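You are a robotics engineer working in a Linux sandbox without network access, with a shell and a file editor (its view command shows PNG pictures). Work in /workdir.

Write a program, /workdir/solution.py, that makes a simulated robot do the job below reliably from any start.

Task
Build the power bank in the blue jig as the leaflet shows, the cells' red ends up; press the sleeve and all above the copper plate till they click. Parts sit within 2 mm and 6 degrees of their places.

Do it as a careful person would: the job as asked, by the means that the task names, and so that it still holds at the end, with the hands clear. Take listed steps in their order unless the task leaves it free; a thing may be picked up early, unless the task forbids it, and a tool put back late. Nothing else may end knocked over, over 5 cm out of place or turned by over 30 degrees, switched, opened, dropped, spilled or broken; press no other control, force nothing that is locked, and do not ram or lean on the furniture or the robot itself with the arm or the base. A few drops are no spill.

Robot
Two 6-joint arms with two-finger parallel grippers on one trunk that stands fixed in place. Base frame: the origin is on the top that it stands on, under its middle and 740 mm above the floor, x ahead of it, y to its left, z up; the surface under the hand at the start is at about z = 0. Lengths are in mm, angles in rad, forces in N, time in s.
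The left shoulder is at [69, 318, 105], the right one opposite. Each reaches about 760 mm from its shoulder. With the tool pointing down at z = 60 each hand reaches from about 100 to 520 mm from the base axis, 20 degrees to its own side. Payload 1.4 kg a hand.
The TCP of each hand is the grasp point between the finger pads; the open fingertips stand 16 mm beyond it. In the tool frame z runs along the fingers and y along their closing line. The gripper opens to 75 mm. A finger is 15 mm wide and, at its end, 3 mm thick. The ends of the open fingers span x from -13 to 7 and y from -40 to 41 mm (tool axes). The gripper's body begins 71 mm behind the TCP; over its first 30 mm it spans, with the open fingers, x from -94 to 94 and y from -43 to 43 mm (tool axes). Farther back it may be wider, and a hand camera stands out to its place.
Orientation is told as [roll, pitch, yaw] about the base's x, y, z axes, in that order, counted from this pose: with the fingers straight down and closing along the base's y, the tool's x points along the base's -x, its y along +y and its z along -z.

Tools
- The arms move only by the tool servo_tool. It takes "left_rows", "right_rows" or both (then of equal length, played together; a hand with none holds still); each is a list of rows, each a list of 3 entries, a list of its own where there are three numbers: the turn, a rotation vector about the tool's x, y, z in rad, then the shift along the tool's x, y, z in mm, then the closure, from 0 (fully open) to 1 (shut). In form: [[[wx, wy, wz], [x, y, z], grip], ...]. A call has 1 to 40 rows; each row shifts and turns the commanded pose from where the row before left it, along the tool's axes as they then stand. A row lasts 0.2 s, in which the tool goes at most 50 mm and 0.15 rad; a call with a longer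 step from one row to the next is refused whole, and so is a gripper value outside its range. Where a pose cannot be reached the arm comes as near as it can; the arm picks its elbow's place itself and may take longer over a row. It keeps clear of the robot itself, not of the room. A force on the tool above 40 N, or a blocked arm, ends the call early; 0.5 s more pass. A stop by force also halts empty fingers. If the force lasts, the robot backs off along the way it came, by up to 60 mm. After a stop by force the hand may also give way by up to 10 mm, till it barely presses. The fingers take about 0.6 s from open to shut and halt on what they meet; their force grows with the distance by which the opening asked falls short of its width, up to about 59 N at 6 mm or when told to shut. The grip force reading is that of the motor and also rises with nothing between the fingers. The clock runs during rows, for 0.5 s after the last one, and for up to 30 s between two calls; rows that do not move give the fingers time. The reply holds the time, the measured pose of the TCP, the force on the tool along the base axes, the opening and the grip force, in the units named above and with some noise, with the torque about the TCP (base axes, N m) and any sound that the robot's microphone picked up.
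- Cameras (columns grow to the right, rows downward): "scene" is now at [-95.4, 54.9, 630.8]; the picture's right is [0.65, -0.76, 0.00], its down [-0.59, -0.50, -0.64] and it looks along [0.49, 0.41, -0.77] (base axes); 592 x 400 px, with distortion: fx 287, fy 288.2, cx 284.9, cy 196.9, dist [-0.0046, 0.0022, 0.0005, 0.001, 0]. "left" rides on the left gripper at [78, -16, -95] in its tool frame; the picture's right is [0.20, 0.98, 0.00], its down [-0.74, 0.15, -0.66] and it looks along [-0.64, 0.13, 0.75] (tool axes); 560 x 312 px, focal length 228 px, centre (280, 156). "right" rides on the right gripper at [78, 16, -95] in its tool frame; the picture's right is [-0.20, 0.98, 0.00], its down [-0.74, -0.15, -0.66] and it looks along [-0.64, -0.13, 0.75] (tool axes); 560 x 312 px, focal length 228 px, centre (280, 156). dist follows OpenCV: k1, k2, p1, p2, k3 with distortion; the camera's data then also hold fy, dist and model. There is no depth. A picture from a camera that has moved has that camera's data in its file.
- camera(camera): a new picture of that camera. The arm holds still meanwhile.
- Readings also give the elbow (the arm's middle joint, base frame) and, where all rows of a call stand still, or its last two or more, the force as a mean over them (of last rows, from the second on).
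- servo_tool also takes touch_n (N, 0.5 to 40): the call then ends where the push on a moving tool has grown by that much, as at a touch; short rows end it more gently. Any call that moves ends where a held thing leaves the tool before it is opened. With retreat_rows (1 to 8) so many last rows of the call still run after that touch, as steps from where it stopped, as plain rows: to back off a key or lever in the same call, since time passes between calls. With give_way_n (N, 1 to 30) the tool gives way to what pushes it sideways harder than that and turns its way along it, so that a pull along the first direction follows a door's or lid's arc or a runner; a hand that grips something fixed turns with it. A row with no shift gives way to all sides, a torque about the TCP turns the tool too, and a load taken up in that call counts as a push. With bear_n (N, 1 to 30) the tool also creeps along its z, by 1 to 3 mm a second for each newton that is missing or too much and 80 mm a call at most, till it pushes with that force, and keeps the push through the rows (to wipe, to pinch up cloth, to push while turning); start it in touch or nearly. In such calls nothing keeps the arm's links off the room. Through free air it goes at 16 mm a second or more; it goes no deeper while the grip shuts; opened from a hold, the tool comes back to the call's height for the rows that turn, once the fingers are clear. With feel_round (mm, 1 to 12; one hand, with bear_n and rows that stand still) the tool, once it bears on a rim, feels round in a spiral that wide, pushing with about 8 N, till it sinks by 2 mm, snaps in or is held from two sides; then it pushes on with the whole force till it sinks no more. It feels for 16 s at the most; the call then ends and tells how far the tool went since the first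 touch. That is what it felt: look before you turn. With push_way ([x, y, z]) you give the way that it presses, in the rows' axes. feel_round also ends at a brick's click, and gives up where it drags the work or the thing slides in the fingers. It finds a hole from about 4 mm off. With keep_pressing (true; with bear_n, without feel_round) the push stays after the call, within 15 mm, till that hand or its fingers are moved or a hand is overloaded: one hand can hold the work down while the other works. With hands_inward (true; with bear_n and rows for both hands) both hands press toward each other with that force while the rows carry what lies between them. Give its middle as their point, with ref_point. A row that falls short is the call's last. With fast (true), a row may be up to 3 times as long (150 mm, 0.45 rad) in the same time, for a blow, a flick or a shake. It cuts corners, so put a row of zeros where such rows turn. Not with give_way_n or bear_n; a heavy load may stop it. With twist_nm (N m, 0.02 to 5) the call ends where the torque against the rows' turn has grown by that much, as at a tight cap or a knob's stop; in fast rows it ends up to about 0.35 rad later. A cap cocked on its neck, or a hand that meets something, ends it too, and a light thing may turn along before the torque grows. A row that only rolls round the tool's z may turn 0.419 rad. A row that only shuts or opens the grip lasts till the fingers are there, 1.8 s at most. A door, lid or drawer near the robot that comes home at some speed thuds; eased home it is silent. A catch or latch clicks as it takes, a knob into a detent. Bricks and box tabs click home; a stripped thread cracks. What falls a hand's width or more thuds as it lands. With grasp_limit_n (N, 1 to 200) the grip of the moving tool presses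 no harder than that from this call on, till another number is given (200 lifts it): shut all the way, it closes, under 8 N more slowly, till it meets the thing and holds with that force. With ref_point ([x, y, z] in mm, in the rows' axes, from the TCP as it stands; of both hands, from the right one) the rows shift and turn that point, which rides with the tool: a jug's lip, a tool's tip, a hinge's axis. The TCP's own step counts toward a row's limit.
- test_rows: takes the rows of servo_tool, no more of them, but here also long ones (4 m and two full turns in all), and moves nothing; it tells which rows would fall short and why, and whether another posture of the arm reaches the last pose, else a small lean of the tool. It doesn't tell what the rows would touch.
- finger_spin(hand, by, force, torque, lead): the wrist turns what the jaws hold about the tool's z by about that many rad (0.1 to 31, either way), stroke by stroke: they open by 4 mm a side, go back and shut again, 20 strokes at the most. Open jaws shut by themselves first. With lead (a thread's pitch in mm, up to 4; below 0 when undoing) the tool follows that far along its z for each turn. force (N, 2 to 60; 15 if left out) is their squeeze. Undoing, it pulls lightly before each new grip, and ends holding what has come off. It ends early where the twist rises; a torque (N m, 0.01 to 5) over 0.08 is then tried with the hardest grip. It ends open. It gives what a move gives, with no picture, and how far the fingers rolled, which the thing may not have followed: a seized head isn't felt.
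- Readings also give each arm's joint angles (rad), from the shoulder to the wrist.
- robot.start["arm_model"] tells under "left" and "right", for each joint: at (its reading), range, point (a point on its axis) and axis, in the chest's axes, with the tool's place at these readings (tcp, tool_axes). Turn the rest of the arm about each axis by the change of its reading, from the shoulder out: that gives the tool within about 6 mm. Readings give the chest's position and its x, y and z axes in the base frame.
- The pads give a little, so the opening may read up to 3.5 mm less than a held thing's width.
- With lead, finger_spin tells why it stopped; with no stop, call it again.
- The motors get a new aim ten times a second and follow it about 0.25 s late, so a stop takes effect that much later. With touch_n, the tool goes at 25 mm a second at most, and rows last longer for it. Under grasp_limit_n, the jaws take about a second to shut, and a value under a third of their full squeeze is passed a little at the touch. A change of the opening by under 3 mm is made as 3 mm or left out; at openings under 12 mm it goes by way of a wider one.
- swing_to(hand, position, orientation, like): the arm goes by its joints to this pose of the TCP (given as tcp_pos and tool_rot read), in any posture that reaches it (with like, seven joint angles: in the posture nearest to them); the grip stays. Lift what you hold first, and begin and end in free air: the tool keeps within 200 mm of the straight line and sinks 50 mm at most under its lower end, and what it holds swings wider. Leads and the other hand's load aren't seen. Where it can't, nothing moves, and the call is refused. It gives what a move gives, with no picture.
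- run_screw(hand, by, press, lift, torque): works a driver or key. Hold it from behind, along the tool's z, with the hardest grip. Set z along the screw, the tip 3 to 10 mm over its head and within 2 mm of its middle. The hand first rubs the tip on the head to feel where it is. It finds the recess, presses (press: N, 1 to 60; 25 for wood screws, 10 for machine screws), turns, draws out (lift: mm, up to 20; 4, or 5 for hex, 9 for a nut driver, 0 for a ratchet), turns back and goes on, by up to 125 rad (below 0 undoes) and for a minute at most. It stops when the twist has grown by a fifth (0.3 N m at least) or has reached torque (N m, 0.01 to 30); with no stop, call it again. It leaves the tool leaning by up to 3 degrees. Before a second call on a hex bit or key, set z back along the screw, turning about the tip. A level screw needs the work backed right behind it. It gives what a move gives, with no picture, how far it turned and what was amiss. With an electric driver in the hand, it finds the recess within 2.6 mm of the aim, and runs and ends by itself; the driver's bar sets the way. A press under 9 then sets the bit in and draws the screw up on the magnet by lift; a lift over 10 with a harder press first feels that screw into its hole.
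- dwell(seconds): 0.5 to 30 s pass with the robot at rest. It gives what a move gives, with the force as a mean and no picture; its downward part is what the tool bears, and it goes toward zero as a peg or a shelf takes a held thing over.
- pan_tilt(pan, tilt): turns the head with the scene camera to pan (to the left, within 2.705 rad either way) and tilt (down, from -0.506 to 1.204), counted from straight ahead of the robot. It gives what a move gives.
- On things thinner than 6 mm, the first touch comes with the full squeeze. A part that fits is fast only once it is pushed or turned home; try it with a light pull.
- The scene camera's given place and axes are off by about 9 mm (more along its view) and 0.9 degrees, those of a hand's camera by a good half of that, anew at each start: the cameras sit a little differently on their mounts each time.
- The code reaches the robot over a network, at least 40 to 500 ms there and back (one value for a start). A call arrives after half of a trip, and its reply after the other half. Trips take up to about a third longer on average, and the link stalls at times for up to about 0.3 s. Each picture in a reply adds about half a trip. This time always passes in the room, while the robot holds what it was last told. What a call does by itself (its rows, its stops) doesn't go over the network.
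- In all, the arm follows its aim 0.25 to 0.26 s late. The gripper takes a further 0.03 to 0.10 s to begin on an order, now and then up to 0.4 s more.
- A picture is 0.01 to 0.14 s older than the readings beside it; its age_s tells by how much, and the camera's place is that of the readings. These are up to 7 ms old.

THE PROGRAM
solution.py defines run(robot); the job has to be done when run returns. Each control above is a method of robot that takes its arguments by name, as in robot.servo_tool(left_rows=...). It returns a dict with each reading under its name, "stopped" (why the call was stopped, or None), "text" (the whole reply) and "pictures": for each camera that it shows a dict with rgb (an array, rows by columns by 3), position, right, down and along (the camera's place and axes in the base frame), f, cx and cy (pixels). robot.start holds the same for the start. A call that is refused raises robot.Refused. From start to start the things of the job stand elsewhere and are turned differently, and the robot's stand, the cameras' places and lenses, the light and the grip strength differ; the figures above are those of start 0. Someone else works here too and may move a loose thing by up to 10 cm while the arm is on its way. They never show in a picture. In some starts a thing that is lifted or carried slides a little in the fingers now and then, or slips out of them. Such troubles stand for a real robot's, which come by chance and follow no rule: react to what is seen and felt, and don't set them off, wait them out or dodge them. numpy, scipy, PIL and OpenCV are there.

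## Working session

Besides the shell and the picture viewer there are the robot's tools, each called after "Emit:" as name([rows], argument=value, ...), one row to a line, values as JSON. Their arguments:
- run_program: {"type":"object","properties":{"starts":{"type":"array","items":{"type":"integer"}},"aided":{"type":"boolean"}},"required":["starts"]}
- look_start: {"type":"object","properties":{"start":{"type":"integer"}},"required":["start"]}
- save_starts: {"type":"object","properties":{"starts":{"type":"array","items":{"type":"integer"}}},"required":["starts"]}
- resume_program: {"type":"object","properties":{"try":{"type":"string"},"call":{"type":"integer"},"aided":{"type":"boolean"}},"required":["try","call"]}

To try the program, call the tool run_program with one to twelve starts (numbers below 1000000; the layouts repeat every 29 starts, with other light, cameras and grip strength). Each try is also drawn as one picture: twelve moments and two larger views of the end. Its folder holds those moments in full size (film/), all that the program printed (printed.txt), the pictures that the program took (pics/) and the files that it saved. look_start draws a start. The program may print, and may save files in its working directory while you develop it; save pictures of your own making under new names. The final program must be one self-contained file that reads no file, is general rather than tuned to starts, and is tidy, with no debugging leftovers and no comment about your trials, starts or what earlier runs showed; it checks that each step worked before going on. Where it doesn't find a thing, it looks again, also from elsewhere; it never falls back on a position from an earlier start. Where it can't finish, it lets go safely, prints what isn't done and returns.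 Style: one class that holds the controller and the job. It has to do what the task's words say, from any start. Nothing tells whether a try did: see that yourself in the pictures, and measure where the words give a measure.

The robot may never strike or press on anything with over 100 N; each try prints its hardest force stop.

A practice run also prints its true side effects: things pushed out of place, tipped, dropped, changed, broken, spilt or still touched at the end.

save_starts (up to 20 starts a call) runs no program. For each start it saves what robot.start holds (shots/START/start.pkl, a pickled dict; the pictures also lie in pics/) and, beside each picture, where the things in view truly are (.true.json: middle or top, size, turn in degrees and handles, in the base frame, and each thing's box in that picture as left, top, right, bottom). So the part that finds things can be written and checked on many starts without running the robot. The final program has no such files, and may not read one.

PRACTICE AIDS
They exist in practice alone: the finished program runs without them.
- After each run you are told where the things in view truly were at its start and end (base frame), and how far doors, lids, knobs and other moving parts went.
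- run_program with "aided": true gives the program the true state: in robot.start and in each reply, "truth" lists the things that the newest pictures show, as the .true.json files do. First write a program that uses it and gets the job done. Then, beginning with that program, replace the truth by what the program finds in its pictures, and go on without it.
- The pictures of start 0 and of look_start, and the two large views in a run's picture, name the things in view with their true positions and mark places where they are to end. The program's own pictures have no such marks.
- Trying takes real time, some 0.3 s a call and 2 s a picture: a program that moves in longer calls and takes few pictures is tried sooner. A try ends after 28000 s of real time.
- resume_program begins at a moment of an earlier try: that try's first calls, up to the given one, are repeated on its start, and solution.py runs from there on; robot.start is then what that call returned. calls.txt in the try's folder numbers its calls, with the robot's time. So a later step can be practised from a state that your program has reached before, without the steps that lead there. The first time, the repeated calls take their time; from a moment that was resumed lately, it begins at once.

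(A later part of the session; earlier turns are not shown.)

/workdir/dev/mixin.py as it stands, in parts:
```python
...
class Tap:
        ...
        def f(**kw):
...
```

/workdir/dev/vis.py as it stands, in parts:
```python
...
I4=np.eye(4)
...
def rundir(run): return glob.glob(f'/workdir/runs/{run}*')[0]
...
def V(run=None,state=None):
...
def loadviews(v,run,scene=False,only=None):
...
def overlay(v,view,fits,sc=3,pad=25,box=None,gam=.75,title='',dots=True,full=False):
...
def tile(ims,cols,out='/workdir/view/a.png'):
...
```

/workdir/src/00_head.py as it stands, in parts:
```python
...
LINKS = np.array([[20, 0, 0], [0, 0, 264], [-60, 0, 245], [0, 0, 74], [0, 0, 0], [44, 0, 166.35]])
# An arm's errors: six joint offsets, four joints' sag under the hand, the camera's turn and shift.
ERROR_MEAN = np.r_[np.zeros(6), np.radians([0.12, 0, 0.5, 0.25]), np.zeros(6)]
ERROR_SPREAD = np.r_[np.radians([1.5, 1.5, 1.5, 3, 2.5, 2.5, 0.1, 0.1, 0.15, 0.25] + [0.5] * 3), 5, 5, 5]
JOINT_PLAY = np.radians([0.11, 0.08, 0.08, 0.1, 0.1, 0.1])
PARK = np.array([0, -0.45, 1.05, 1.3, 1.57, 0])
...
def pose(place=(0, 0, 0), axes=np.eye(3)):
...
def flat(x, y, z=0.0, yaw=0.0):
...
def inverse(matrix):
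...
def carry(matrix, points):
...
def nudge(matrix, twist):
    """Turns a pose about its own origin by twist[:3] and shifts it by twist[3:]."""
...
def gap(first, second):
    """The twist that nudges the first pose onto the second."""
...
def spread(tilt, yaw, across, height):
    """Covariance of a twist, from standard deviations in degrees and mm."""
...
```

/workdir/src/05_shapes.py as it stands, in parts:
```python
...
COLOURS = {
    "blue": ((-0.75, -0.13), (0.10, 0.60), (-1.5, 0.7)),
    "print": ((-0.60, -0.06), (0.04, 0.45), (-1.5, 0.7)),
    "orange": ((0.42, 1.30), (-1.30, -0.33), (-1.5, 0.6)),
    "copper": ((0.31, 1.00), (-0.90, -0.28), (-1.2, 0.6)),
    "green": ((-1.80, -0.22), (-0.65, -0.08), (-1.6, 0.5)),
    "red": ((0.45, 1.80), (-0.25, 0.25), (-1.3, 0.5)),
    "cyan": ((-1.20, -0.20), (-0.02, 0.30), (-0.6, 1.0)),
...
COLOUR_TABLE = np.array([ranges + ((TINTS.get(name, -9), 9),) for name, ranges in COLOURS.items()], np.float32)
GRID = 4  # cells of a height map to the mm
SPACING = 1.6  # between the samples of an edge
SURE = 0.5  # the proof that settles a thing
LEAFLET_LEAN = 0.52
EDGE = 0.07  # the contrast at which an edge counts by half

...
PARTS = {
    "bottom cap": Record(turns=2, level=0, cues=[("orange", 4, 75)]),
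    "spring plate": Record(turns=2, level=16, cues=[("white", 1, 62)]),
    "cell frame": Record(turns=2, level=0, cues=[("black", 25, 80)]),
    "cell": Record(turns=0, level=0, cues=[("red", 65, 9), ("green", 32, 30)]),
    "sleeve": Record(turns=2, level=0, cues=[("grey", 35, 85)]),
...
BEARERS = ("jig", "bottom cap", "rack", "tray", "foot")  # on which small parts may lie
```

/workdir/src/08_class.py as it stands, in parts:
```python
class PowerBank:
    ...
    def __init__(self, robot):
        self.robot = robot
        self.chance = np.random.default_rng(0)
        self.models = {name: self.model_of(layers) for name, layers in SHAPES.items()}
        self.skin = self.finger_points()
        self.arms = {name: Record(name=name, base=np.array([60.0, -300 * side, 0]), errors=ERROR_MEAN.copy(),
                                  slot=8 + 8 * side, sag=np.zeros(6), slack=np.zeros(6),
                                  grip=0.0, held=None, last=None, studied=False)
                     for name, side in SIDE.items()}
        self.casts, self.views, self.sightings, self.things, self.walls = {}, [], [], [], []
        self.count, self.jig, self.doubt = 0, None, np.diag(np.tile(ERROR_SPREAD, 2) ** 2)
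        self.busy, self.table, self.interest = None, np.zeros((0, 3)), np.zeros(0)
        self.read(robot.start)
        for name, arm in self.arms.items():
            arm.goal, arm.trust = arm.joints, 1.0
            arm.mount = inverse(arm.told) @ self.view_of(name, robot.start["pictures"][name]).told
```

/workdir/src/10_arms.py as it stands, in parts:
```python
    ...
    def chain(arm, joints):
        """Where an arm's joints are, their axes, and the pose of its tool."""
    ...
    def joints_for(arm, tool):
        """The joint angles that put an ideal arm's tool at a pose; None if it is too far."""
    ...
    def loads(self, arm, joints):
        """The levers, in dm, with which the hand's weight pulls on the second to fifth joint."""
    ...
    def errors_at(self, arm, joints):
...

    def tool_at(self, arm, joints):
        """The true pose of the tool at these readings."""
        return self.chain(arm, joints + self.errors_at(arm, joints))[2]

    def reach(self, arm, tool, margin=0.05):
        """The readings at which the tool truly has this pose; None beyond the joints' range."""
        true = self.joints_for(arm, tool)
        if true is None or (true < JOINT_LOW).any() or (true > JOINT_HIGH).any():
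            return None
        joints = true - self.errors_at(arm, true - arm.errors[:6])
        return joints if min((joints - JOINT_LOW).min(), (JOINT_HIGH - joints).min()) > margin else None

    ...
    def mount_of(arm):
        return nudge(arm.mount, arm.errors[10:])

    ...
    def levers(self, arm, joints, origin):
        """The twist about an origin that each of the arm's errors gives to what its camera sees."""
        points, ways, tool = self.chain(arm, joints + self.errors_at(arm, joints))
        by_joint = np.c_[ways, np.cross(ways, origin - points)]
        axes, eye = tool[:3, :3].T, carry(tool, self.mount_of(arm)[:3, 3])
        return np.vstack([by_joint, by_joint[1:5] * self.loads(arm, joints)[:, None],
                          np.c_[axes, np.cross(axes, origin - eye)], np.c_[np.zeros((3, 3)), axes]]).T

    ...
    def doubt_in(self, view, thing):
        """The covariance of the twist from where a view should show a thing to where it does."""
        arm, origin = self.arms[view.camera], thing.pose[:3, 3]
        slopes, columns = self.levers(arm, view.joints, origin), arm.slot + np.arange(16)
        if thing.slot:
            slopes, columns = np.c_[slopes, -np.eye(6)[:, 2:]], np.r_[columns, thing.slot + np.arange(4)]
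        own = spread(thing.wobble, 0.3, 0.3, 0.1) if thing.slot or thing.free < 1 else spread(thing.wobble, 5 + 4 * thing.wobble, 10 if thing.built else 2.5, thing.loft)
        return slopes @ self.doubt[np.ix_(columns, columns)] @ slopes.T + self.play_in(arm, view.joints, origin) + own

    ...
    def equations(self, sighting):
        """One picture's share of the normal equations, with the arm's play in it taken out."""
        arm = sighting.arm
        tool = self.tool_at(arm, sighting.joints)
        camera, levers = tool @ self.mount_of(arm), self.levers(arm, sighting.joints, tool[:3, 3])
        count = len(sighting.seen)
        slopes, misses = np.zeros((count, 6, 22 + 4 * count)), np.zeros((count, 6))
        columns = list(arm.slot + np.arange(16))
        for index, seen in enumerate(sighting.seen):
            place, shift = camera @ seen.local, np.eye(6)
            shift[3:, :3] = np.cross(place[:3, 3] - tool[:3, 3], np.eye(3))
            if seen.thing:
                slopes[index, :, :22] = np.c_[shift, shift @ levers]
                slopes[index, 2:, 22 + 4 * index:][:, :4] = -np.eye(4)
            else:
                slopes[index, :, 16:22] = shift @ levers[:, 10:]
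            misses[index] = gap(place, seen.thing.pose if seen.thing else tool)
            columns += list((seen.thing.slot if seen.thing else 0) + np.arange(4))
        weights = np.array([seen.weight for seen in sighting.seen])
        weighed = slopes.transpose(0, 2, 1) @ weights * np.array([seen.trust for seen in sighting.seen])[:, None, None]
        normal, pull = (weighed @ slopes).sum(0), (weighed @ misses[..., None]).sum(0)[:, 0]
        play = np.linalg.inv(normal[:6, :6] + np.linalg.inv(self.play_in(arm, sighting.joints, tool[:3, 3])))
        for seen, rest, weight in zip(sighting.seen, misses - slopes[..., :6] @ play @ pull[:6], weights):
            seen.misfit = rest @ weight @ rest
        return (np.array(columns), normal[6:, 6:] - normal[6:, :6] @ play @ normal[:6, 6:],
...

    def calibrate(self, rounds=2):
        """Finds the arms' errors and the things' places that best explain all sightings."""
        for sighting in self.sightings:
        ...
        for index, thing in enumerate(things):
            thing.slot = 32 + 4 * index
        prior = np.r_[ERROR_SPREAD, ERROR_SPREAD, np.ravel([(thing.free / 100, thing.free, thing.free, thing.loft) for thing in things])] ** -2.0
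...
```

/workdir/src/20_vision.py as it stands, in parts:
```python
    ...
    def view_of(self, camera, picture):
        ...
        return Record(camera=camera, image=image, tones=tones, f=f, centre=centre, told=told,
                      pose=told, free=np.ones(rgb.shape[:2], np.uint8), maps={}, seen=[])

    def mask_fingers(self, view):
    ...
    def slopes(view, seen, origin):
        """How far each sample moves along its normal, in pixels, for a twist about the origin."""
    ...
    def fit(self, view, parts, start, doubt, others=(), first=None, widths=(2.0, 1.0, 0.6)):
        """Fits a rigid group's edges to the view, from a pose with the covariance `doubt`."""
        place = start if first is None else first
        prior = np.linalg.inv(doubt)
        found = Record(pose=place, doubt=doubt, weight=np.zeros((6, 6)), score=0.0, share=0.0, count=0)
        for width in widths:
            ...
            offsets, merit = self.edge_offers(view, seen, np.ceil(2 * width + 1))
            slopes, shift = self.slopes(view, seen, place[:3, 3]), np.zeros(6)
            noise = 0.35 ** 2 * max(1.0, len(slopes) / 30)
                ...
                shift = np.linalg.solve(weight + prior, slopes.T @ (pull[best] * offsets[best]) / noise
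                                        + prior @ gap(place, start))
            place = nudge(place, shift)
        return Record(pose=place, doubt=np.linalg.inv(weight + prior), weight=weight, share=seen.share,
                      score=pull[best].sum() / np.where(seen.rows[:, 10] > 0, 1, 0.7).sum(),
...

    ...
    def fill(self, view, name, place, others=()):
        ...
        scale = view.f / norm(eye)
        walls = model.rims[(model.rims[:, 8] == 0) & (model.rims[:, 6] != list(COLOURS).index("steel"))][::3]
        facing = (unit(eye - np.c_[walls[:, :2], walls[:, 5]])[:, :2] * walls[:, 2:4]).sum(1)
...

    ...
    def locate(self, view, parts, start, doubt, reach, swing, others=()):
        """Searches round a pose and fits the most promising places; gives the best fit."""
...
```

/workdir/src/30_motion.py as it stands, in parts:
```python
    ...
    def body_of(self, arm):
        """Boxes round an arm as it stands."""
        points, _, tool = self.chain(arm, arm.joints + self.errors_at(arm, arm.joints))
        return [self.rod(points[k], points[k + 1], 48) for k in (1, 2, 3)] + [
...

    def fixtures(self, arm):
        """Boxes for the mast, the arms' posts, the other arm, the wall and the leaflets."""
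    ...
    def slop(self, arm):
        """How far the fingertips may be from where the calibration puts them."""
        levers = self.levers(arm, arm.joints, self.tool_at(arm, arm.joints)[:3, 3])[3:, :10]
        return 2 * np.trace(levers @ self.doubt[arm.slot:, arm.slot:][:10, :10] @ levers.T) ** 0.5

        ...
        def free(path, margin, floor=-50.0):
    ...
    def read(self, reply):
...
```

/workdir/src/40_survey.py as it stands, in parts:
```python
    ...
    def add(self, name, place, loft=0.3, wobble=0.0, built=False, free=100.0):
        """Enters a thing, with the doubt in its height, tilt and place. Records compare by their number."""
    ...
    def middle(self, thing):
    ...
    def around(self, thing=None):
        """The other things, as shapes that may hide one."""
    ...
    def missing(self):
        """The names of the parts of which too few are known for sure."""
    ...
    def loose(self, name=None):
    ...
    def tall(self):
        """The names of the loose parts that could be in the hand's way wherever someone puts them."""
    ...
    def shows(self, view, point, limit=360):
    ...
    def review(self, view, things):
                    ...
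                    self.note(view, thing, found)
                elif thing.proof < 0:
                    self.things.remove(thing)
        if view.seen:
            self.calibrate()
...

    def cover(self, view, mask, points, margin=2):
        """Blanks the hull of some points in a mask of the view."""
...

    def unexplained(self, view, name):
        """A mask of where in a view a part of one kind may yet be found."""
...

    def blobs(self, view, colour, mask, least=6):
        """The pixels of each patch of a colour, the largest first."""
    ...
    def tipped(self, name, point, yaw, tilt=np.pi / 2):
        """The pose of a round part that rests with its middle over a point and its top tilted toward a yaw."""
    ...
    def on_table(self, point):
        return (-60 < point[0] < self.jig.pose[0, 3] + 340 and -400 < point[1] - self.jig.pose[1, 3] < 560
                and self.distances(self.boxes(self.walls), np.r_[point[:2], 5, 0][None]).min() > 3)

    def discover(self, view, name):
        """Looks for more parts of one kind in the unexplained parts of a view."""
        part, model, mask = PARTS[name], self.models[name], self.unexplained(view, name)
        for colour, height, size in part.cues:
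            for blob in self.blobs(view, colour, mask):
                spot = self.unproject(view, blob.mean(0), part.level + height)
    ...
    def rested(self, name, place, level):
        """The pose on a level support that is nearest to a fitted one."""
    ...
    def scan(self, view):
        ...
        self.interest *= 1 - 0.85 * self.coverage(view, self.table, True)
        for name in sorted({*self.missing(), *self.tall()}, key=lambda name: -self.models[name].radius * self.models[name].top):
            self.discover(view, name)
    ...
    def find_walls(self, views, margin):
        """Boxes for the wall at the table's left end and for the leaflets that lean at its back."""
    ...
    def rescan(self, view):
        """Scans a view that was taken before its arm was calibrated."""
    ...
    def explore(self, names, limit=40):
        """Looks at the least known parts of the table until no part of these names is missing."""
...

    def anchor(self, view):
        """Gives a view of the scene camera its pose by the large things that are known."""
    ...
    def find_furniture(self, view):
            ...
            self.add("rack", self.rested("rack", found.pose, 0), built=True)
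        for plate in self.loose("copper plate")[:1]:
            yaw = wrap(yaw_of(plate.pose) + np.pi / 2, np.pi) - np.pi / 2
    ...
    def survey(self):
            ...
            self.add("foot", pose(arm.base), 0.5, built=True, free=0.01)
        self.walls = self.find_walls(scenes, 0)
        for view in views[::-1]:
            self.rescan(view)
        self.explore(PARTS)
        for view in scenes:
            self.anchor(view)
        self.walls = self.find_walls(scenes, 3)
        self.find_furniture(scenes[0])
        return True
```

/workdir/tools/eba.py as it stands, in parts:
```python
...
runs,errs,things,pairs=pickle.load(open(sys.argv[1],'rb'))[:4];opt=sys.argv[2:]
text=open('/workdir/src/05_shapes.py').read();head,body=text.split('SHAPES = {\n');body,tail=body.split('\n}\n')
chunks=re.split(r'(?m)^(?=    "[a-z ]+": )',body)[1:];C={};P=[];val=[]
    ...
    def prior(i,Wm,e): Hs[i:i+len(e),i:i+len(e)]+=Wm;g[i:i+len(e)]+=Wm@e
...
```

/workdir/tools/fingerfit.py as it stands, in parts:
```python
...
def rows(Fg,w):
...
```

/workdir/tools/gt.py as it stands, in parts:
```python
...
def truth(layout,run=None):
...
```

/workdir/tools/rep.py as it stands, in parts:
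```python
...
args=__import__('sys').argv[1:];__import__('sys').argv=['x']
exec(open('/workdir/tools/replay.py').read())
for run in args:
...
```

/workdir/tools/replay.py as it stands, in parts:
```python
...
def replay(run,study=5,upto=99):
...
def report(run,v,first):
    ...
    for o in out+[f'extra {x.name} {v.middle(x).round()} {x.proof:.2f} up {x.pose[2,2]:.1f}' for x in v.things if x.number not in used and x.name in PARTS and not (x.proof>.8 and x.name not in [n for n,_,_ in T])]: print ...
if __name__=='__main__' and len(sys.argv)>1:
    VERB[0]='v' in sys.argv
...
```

```bash
cd /workdir && python - <<'E'
s=open('src/00_head.py').read()
a=s.index("# An arm's errors");b=s.index("JOINT_PLAY")
s=s[:a]+'''# An arm's errors: six joint offsets, four joints' sag under the hand, the whole arm's shift,
# the camera's turn and the camera's shift.
ERRORS = 19
ERROR_MEAN = np.r_[np.zeros(6), np.radians([0.12, 0, 0.5, 0.5]), np.zeros(9)]
ERROR_SPREAD = np.r_[np.radians([1.5, 1.5, 1.5, 3, 2.5, 2.5, 0.1, 0.1, 0.15, 0.25]), 10, 10, 10,
                     np.radians([0.5] * 3), 5, 5, 5]
'''+s[b:]
open('src/00_head.py','w').write(s)
s=open('src/10_arms.py').read()
s=s.replace('''    def tool_at(self, arm, joints):
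        """The true pose of the tool at these readings."""
        return self.chain(arm, joints + self.errors_at(arm, joints))[2]
''','''    def true_chain(self, arm, joints):
        """The joints' places and axes and the tool's pose as they truly are at these readings."""
        points, ways, tool = self.chain(arm, joints + self.errors_at(arm, joints))
        return points + arm.errors[10:13], ways, pose(arm.errors[10:13]) @ tool

    def tool_at(self, arm, joints):
        return self.true_chain(arm, joints)[2]
''')
s=s.replace("true = self.joints_for(arm, tool)","true = self.joints_for(arm, pose(-arm.errors[10:13]) @ tool)")
s=s.replace("nudge(arm.mount, arm.errors[10:])","nudge(arm.mount, arm.errors[13:])")
s=s.replace("        points, ways, tool = self.chain(arm, joints + self.errors_at(arm, joints))\n        by_joint","        points, ways, tool = self.true_chain(arm, joints)\n        by_joint")
s=s.replace("self.loads(arm, joints)[:, None],\n","self.loads(arm, joints)[:, None], np.eye(6)[3:],\n")
s=s.replace("np.arange(16)","np.arange(ERRORS)").replace("22 + 4 *","6 + ERRORS + 4 *").replace(":, :22]",":, :6 + ERRORS]").replace("slopes[index, :, 16:22] = shift @ levers[:, 10:]","slopes[index, :, ERRORS:6 + ERRORS] = shift @ levers[:, -6:]")
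s=s.replace("thing.slot = 32 + 4 * index","thing.slot = 2 * ERRORS + 4 * index").replace("[:16]","[:ERRORS]")
open('src/10_arms.py','w').write(s)
s=open('src/30_motion.py').read()
s=s.replace("self.chain(arm, arm.joints + self.errors_at(arm, arm.joints))","self.true_chain(arm, arm.joints)").replace("self.chain(arm, joints + self.errors_at(arm, joints))","self.true_chain(arm, joints)")
s=s.replace("[3:, :10]","[3:, :13]").replace("[:10, :10]","[:13, :13]")
open('src/30_motion.py','w').write(s)
s=open('src/08_class.py').read()
s=s.replace("slot=8 + 8 * side","slot=ERRORS * (side > 0)")
open('src/08_class.py','w').write(s)
E
cat > /tmp/recal.py <<'E'
exec(open('/workdir/tools/replay.py').read().split("if __name__")[0])
for run in sys.argv[1:]:
    v=V(run,'last')
    old=[x.misfit for s in v.sightings for x in s.seen if x.thing and x.thing.name not in('button','torch')]
    for h,a in v.arms.items(): a.errors=np.r_[a.errors[:10],0,0,0,a.errors[10:]];a.slot=ERRORS*(h=='right')
    for s in v.sightings:
        for x in s.seen: x.trust=1
    v.calibrate(1);v.calibrate(1);v.calibrate(8)
    new=[x.misfit for s in v.sightings for x in s.seen if x.thing and x.thing.name not in('button','torch')]
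    print(run,'misfit pct',np.percentile(old,[50,75,90,98]),np.percentile(new,[50,75,90,98]))
    report(run,v,0)
    for a in v.arms.values():
        sd=np.sqrt(np.diag(v.doubt))[a.slot:][:19];print('   ERR',np.degrees(a.errors[:10]),a.errors[10:13],'sd',np.degrees(sd[:6]),sd[10:13],sum(s.arm is a for s in v.sightings))
E
python /tmp/recal.py 012_start29 012_start31 012_start48 012_start54 | grep -E "gauge|misfit|ERR|err mean"
```

```text
012_start29 misfit pct [   1.92    4.66   55.61 1945.11] [  1.83   4.16  43.11 805.99]
gauge deg -0.11 scale 1.008 at mast [-1.27 -1.13]
012_start29 complete at 0 missing [] err mean [ 0.13 -0.22  0.19] sd [0.78 1.12 1.71] max [2.14 3.57 5.38] cpu 1
   ERR [-0.56 -0.29  0.03  1.94 -1.94 -4.    0.1  -0.01  0.51  0.53] [ 9.62 -0.96  0.32] sd [0.19 0.19 0.44 0.39 0.07 0.18] [0.42 0.4  1.75] 17
   ERR [-0.62 -0.63  0.92 -0.99 -1.76 -0.81  0.04  0.02  0.57  0.44] [-1.41  2.1  -3.76] sd [0.54 0.74 0.52 0.53 0.37 0.46] [4.32 2.52 3.48] 5
012_start31 misfit pct [  1.92   4.91  19.13 376.91] [ 1.71  3.09  7.51 40.25]
gauge deg 0.02 scale 1.004 at mast [ 0.71 -0.89]
012_start31 complete at 0 missing ['button'] err mean [ 0.    0.   -0.22] sd [0.32 0.49 0.99] max [0.59 0.82 3.18] cpu 2
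   ERR [ 0.33 -0.12  0.02  0.37  1.12  0.47  0.11  0.07  0.73  0.98] [ 3.49 -0.51  2.41] sd [0.05 0.12 0.29 0.23 0.04 0.16] [0.22 0.21 1.03] 36
   ERR [-0.18 -0.05 -0.72 -2.3  -1.05  1.74  0.1  -0.05  0.47  0.74] [-13.03  -4.41   1.02] sd [0.12 0.25 0.64 0.63 0.08 0.2 ] [0.65 0.64 2.74] 10
012_start48 misfit pct [   2.18    4.67   13.14 1946.23] [ 2.17  4.25  7.97 85.23]
gauge deg -0.31 scale 1.007 at mast [-1.94 -2.35]
012_start48 complete at 0 missing [] err mean [-0.   -0.   -0.44] sd [0.45 0.62 0.68] max [1.1  1.79 1.6 ] cpu 4
   ERR [ 0.52 -0.37 -0.18  1.83  0.51 -2.25  0.09  0.03  0.43  0.65] [ 9.15 -2.65 -1.49] sd [0.09 0.12 0.32 0.24 0.04 0.18] [0.25 0.23 1.11] 37
   ERR [-0.94  0.97  1.32  8.33 -2.54 -1.94  0.02  0.02  0.46  0.67] [31.87 -8.33  2.45] sd [0.15 0.35 0.62 0.55 0.09 0.22] [0.98 0.82 2.44] 9
012_start54 misfit pct [  2.23   5.01  32.4  573.55] [  2.54   6.05  18.81 102.5 ]
gauge deg -0.04 scale 1.002 at mast [1.38 0.42]
012_start54 complete at 0 missing [] err mean [ 0.06  0.04 -0.33] sd [0.7  0.85 1.34] max [1.81 2.3  4.49] cpu 5
   ERR [-1.37  0.61  0.09  2.26 -2.03 -2.4   0.01 -0.11  0.25  0.77] [6.7  2.24 0.67] sd [0.14 0.29 0.66 0.62 0.09 0.21] [0.71 0.77 2.72] 9
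   ERR [-0.68 -0.15 -0.77  0.15 -2.46  4.23  0.2   0.13  0.51  0.69] [-0.47 -5.39  0.61] sd [0.06 0.14 0.34 0.28 0.05 0.19] [0.3  0.28 1.28] 31
```

```bash
cd /workdir && sed -i 's/0.15, 0.25\]), 10, 10, 10,/0.15, 0.25]), 13, 10, 8,/' src/00_head.py && cat >> dev/vis.py <<'E'
def upgrade(v):
    for h,a in v.arms.items():
        if len(a.errors)==16: a.errors=np.r_[a.errors[:10],0,0,0,a.errors[10:]];a.slot=ERRORS*(h=='right')
    for s in v.sightings:
        for x in s.seen: x.trust=1
    v.calibrate(1);v.calibrate(1);v.calibrate(6);return v
E
cat > /tmp/btn.py <<'E'
exec(open('/workdir/dev/vis.py').read());exec(open('/workdir/tools/gt.py').read())
ims=[]
for run in ('012_start54','012_start29','012_start31'):
    v=upgrade(V(run,'last'));W=loadviews(v,run);n,p,t=[x for x in truth(int(run[-2:]),rundir(run)) if x[0]=='button'][0]
    b=v.loose('button');p=v.middle(b[0]) if b else p;k=0
    for w in W:
        v.mask_fingers(w)
        if v.shows(w,p,300):
            F=[v.locate(w,[('button',I4)],P,spread(4,20,3,3),5,0,[]) for P in (flat(*p[:2]),v.tipped('button',(*p[:2],0),np.radians(t['yaw']-90)))]
            if F[1].share>.8 and k<5:
                k+=1;ims+=[overlay(v,w,[f],box=(150,150),pad=6,title='%d %.2f %.2f z%.0f'%(w.k,f.score,f.fill,carry(f.pose,Z*7)[2])) for f in F]
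tile(ims,10)
E
python /tmp/btn.py
```

```text
(no output)
```

View /workdir/view/a.png

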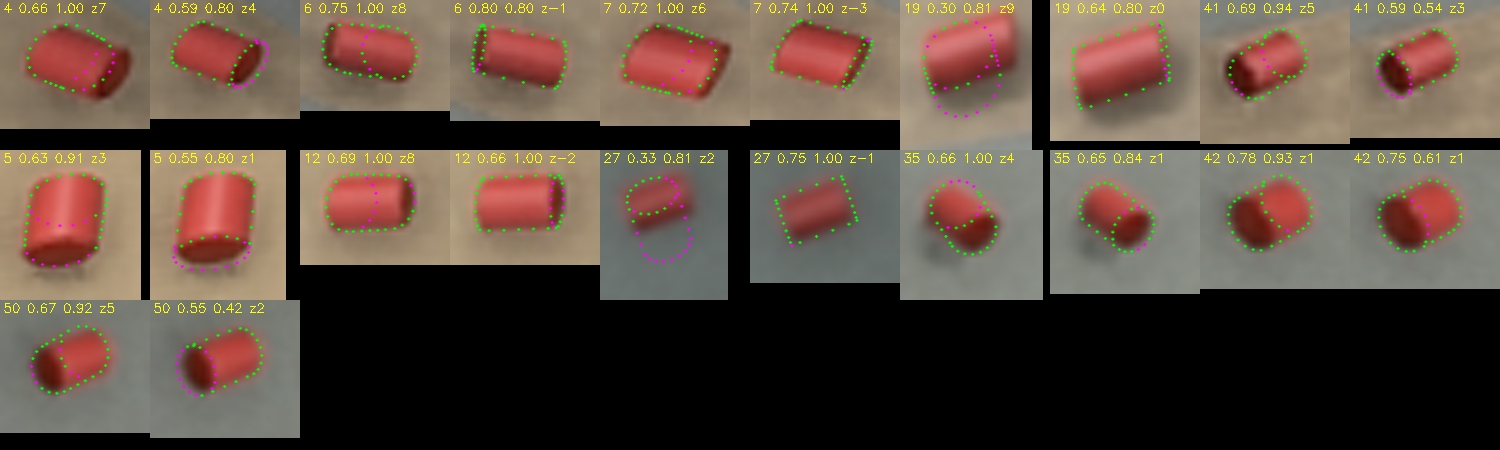

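```bash
cd /workdir && python - <<'E'
s=open('src/05_shapes.py').read()
s=s.replace('(-0.25, 0.25), (-1.3, 0.5)),','(-0.25, 0.25), (-2.2, 0.5)),')
s=s.replace("GRID = 4 ",'NEUTRAL = ("black", "grey", "white", "glint")\nGRID = 4 ')
s=s.replace("EDGE = 0.07 ","BLEED = 0.25  # pixels by which blur may swell or shrink an outline\nEDGE = 0.07 ")
open('src/05_shapes.py','w').write(s)
s=open('src/20_vision.py').read()
s=s.replace('''        prior = np.linalg.inv(doubt)
        found''','''        prior = np.diag(np.r_[np.zeros(6), BLEED ** -2])
        prior[:6, :6] = np.linalg.inv(doubt)
        found''')
s=s.replace("slopes, shift = self.slopes(view, seen, place[:3, 3]), np.zeros(6)","slopes, shift = np.c_[self.slopes(view, seen, place[:3, 3]), seen.rows[:, 10]], np.zeros(7)")
s=s.replace("+ prior @ gap(place, start))\n            place = nudge(place, shift)\n        return Record(pose=place, doubt=np.linalg.inv(weight + prior), weight=weight,","+ prior[:, :6] @ gap(place, start))\n            place = nudge(place, shift[:6])\n        weight = weight[:6, :6] - np.outer(weight[6, :6], weight[6, :6]) / (weight[6, 6] + prior[6, 6])\n        return Record(pose=place, doubt=np.linalg.inv(weight + prior[:6, :6]), weight=weight,")
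s=s.replace('''list(COLOURS).index("steel"))][::3]''','''list(COLOURS).index("steel"))][::1 + int(model.radius / 20)]''')
open('src/20_vision.py','w').write(s)
s=open('src/40_survey.py').read()
a=s.index("    def unexplained(self");b=s.index("    def blobs(self")
s=s[:a]+'''    def unexplained(self, view, name, colour):
        """A mask of where in a view a patch of a colour may tell of another part of one kind."""
        mask, corners = view.free.copy(), np.array(list(itertools.product((-1, 1), repeat=3)))
        for place, half, _ in self.fixtures(self.arms[view.camera]) if colour in NEUTRAL else ():
            if max(half) < 400:
                edges = np.linspace(corners * (1, 1, -1), corners, 8).reshape(-1, 3)
                self.cover(view, mask, carry(place, edges * half * (0.85, 0.85, 1)), 0)
        for thing in self.things:
            model = self.models[thing.name]
            rival = thing.name != name and model.radius * model.top < 300 and not thing.built
            solid = thing.name not in BEARERS or thing.name == "foot" and colour == "black"
            if solid and thing.proof >= SURE and not rival and thing not in view.denied:
                self.cover(view, mask, carry(thing.pose, model.skin))
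        return mask

'''+s[b:]
s=s.replace('''        part, model, mask = PARTS[name], self.models[name], self.unexplained(view, name)
        for colour, height, size in part.cues:
''','''        part, model = PARTS[name], self.models[name]
        for colour, height, size in part.cues:
            mask = self.unexplained(view, name, colour)
''')
s=s.replace('''                elif thing.proof < 0:
                    self.things.remove(thing)
''','''                elif found.share > 0.5 and not thing.built:
                    view.denied.append(thing)
                if thing.proof < 0:
                    self.things.remove(thing)
''')
s=s.replace("sorted({*self.missing(), *self.tall()}, key","sorted({*self.missing(), *self.tall(), *(thing.name for thing in view.denied)}, key")
s=s.replace("np.r_[point[:2], 5, 0][None]).min() > 3)","np.r_[point[:2], 5, 0][None]).min() > -8)")
s=s.replace('''            self.rescan(view)
        self.explore(PARTS)
        for view in scenes:
            self.anchor(view)
        self.walls = self.find_walls(scenes, 3)
        self.find_furniture(scenes[0])
''','''            self.rescan(view)
        self.anchor(scenes, 8)
        self.explore(PARTS)
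        self.anchor(scenes, 3)
        self.find_furniture(scenes)
''')
a=s.index("    def anchor(self");b=s.index("        for plate in self.loose(\"copper")
s=s[:a]+'''    def anchor(self, scenes, margin):
        """Gives the scene camera's views their poses by the large known things, and finds the walls anew."""
        parts = [(thing.name, inverse(self.jig.pose) @ thing.pose) for thing in self.things if self.models[thing.name].radius > 30]
        for view in scenes:
            found = self.locate(view, parts, self.jig.pose, spread(1, 1, 12, 10), 30, 0.0)
            found = self.fit(view, parts, self.jig.pose, spread(1, 1, 12, 10), first=found.pose)
            self.say("anchor", found.score, gap(self.jig.pose, found.pose) * [57, 57, 57, 1, 1, 1])
            if found.score > 0.25:
                view.pose = self.jig.pose @ inverse(found.pose) @ view.pose
        self.walls = self.find_walls(scenes, margin)

    def find_furniture(self, scenes):
        """Enters the rack beside the jig and the tray under the plates, which low fingers could meet."""
        found = max((self.locate(view, [("rack", np.eye(4))], self.jig.pose @ flat(-185, 15), spread(0.3, 20, 50, 0.5), 80, 0.4, self.around())
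                     for view in scenes), key=lambda found: found.score * found.share)
        self.say("rack", found.score, found.quality, found.pose[:3, 3])
        if found.score > 0.35:
            self.add("rack", self.rested("rack", found.pose, 0), built=True)
'''+s[b:]
s=s.replace('''        self.walls = self.find_walls(scenes, 0)
''','')
open('src/40_survey.py','w').write(s)
s=open('src/20_vision.py').read()
s=s.replace("maps={}, seen=[])","maps={}, seen=[], denied=[])")
open('src/20_vision.py','w').write(s)
E
cat > tools/rep4.sh <<'E'
cd /workdir;(python tools/replay.py 012_start29 012_start31 > /tmp/a.txt & python tools/replay.py 012_start48 012_start54 > /tmp/b.txt; wait; cat /tmp/a.txt /tmp/b.txt | grep -v -E "walls|ERR")
E
sh tools/rep4.sh
```

```text
gauge deg -0.04 scale 1.006 at mast [-0.64 -1.56]
012_start29 complete at 23 missing [] err mean [-0.   -0.   -0.35] sd [0.51 0.86 0.67] max [1.11 2.83 2.14] cpu 30
     extra torch [376. 466.   3.] 0.24 up 0.0
     extra torch [390. 470.  -4.] 0.11 up 0.0
     extra torch [ 89. 252.   1.] 0.11 up 0.0
     extra torch [ 44. 202.  30.] 0.12 up 0.0
     extra torch [593. 541.   9.] 0.05 up 0.0
     extra cell [131. 773.   9.] 0.14 up 0.0
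gauge deg 0.04 scale 1.003 at mast [ 0.87 -0.96]
012_start31 complete at 35 missing [] err mean [ 0.    0.   -0.43] sd [0.34 0.4  0.72] max [0.7  0.74 2.14] cpu 80
gauge deg 0.09 scale 1.004 at mast [ 0.82 -1.71]
012_start48 complete at 30 missing [] err mean [-0.   -0.   -0.55] sd [0.41 0.47 0.58] max [1.27 1.16 1.6 ] cpu 48
     extra torch [ 562. -105.    8.] 0.27 up 0.0
gauge deg -0.04 scale 1.002 at mast [1.14 0.26]
012_start54 complete at 46 missing [] err mean [-0.    0.   -0.59] sd [0.46 0.72 0.97] max [1.1 1.8 2.5] cpu 92
```

```bash
cd /workdir && ls && wc -l src/*.py dev/*.py
```

```text
dev
pics
runs
shots
solution.py
src
start0
tools
view
  103 src/00_head.py
  107 src/05_shapes.py
   20 src/08_class.py
  153 src/10_arms.py
  368 src/20_vision.py
  203 src/30_motion.py
  417 src/40_survey.py
    3 src/60_job.py
    3 src/90_run.py
   84 dev/base0.py
   30 dev/exp_motion.py
   36 dev/mixin.py
   55 dev/vis.py
 1582 total
```

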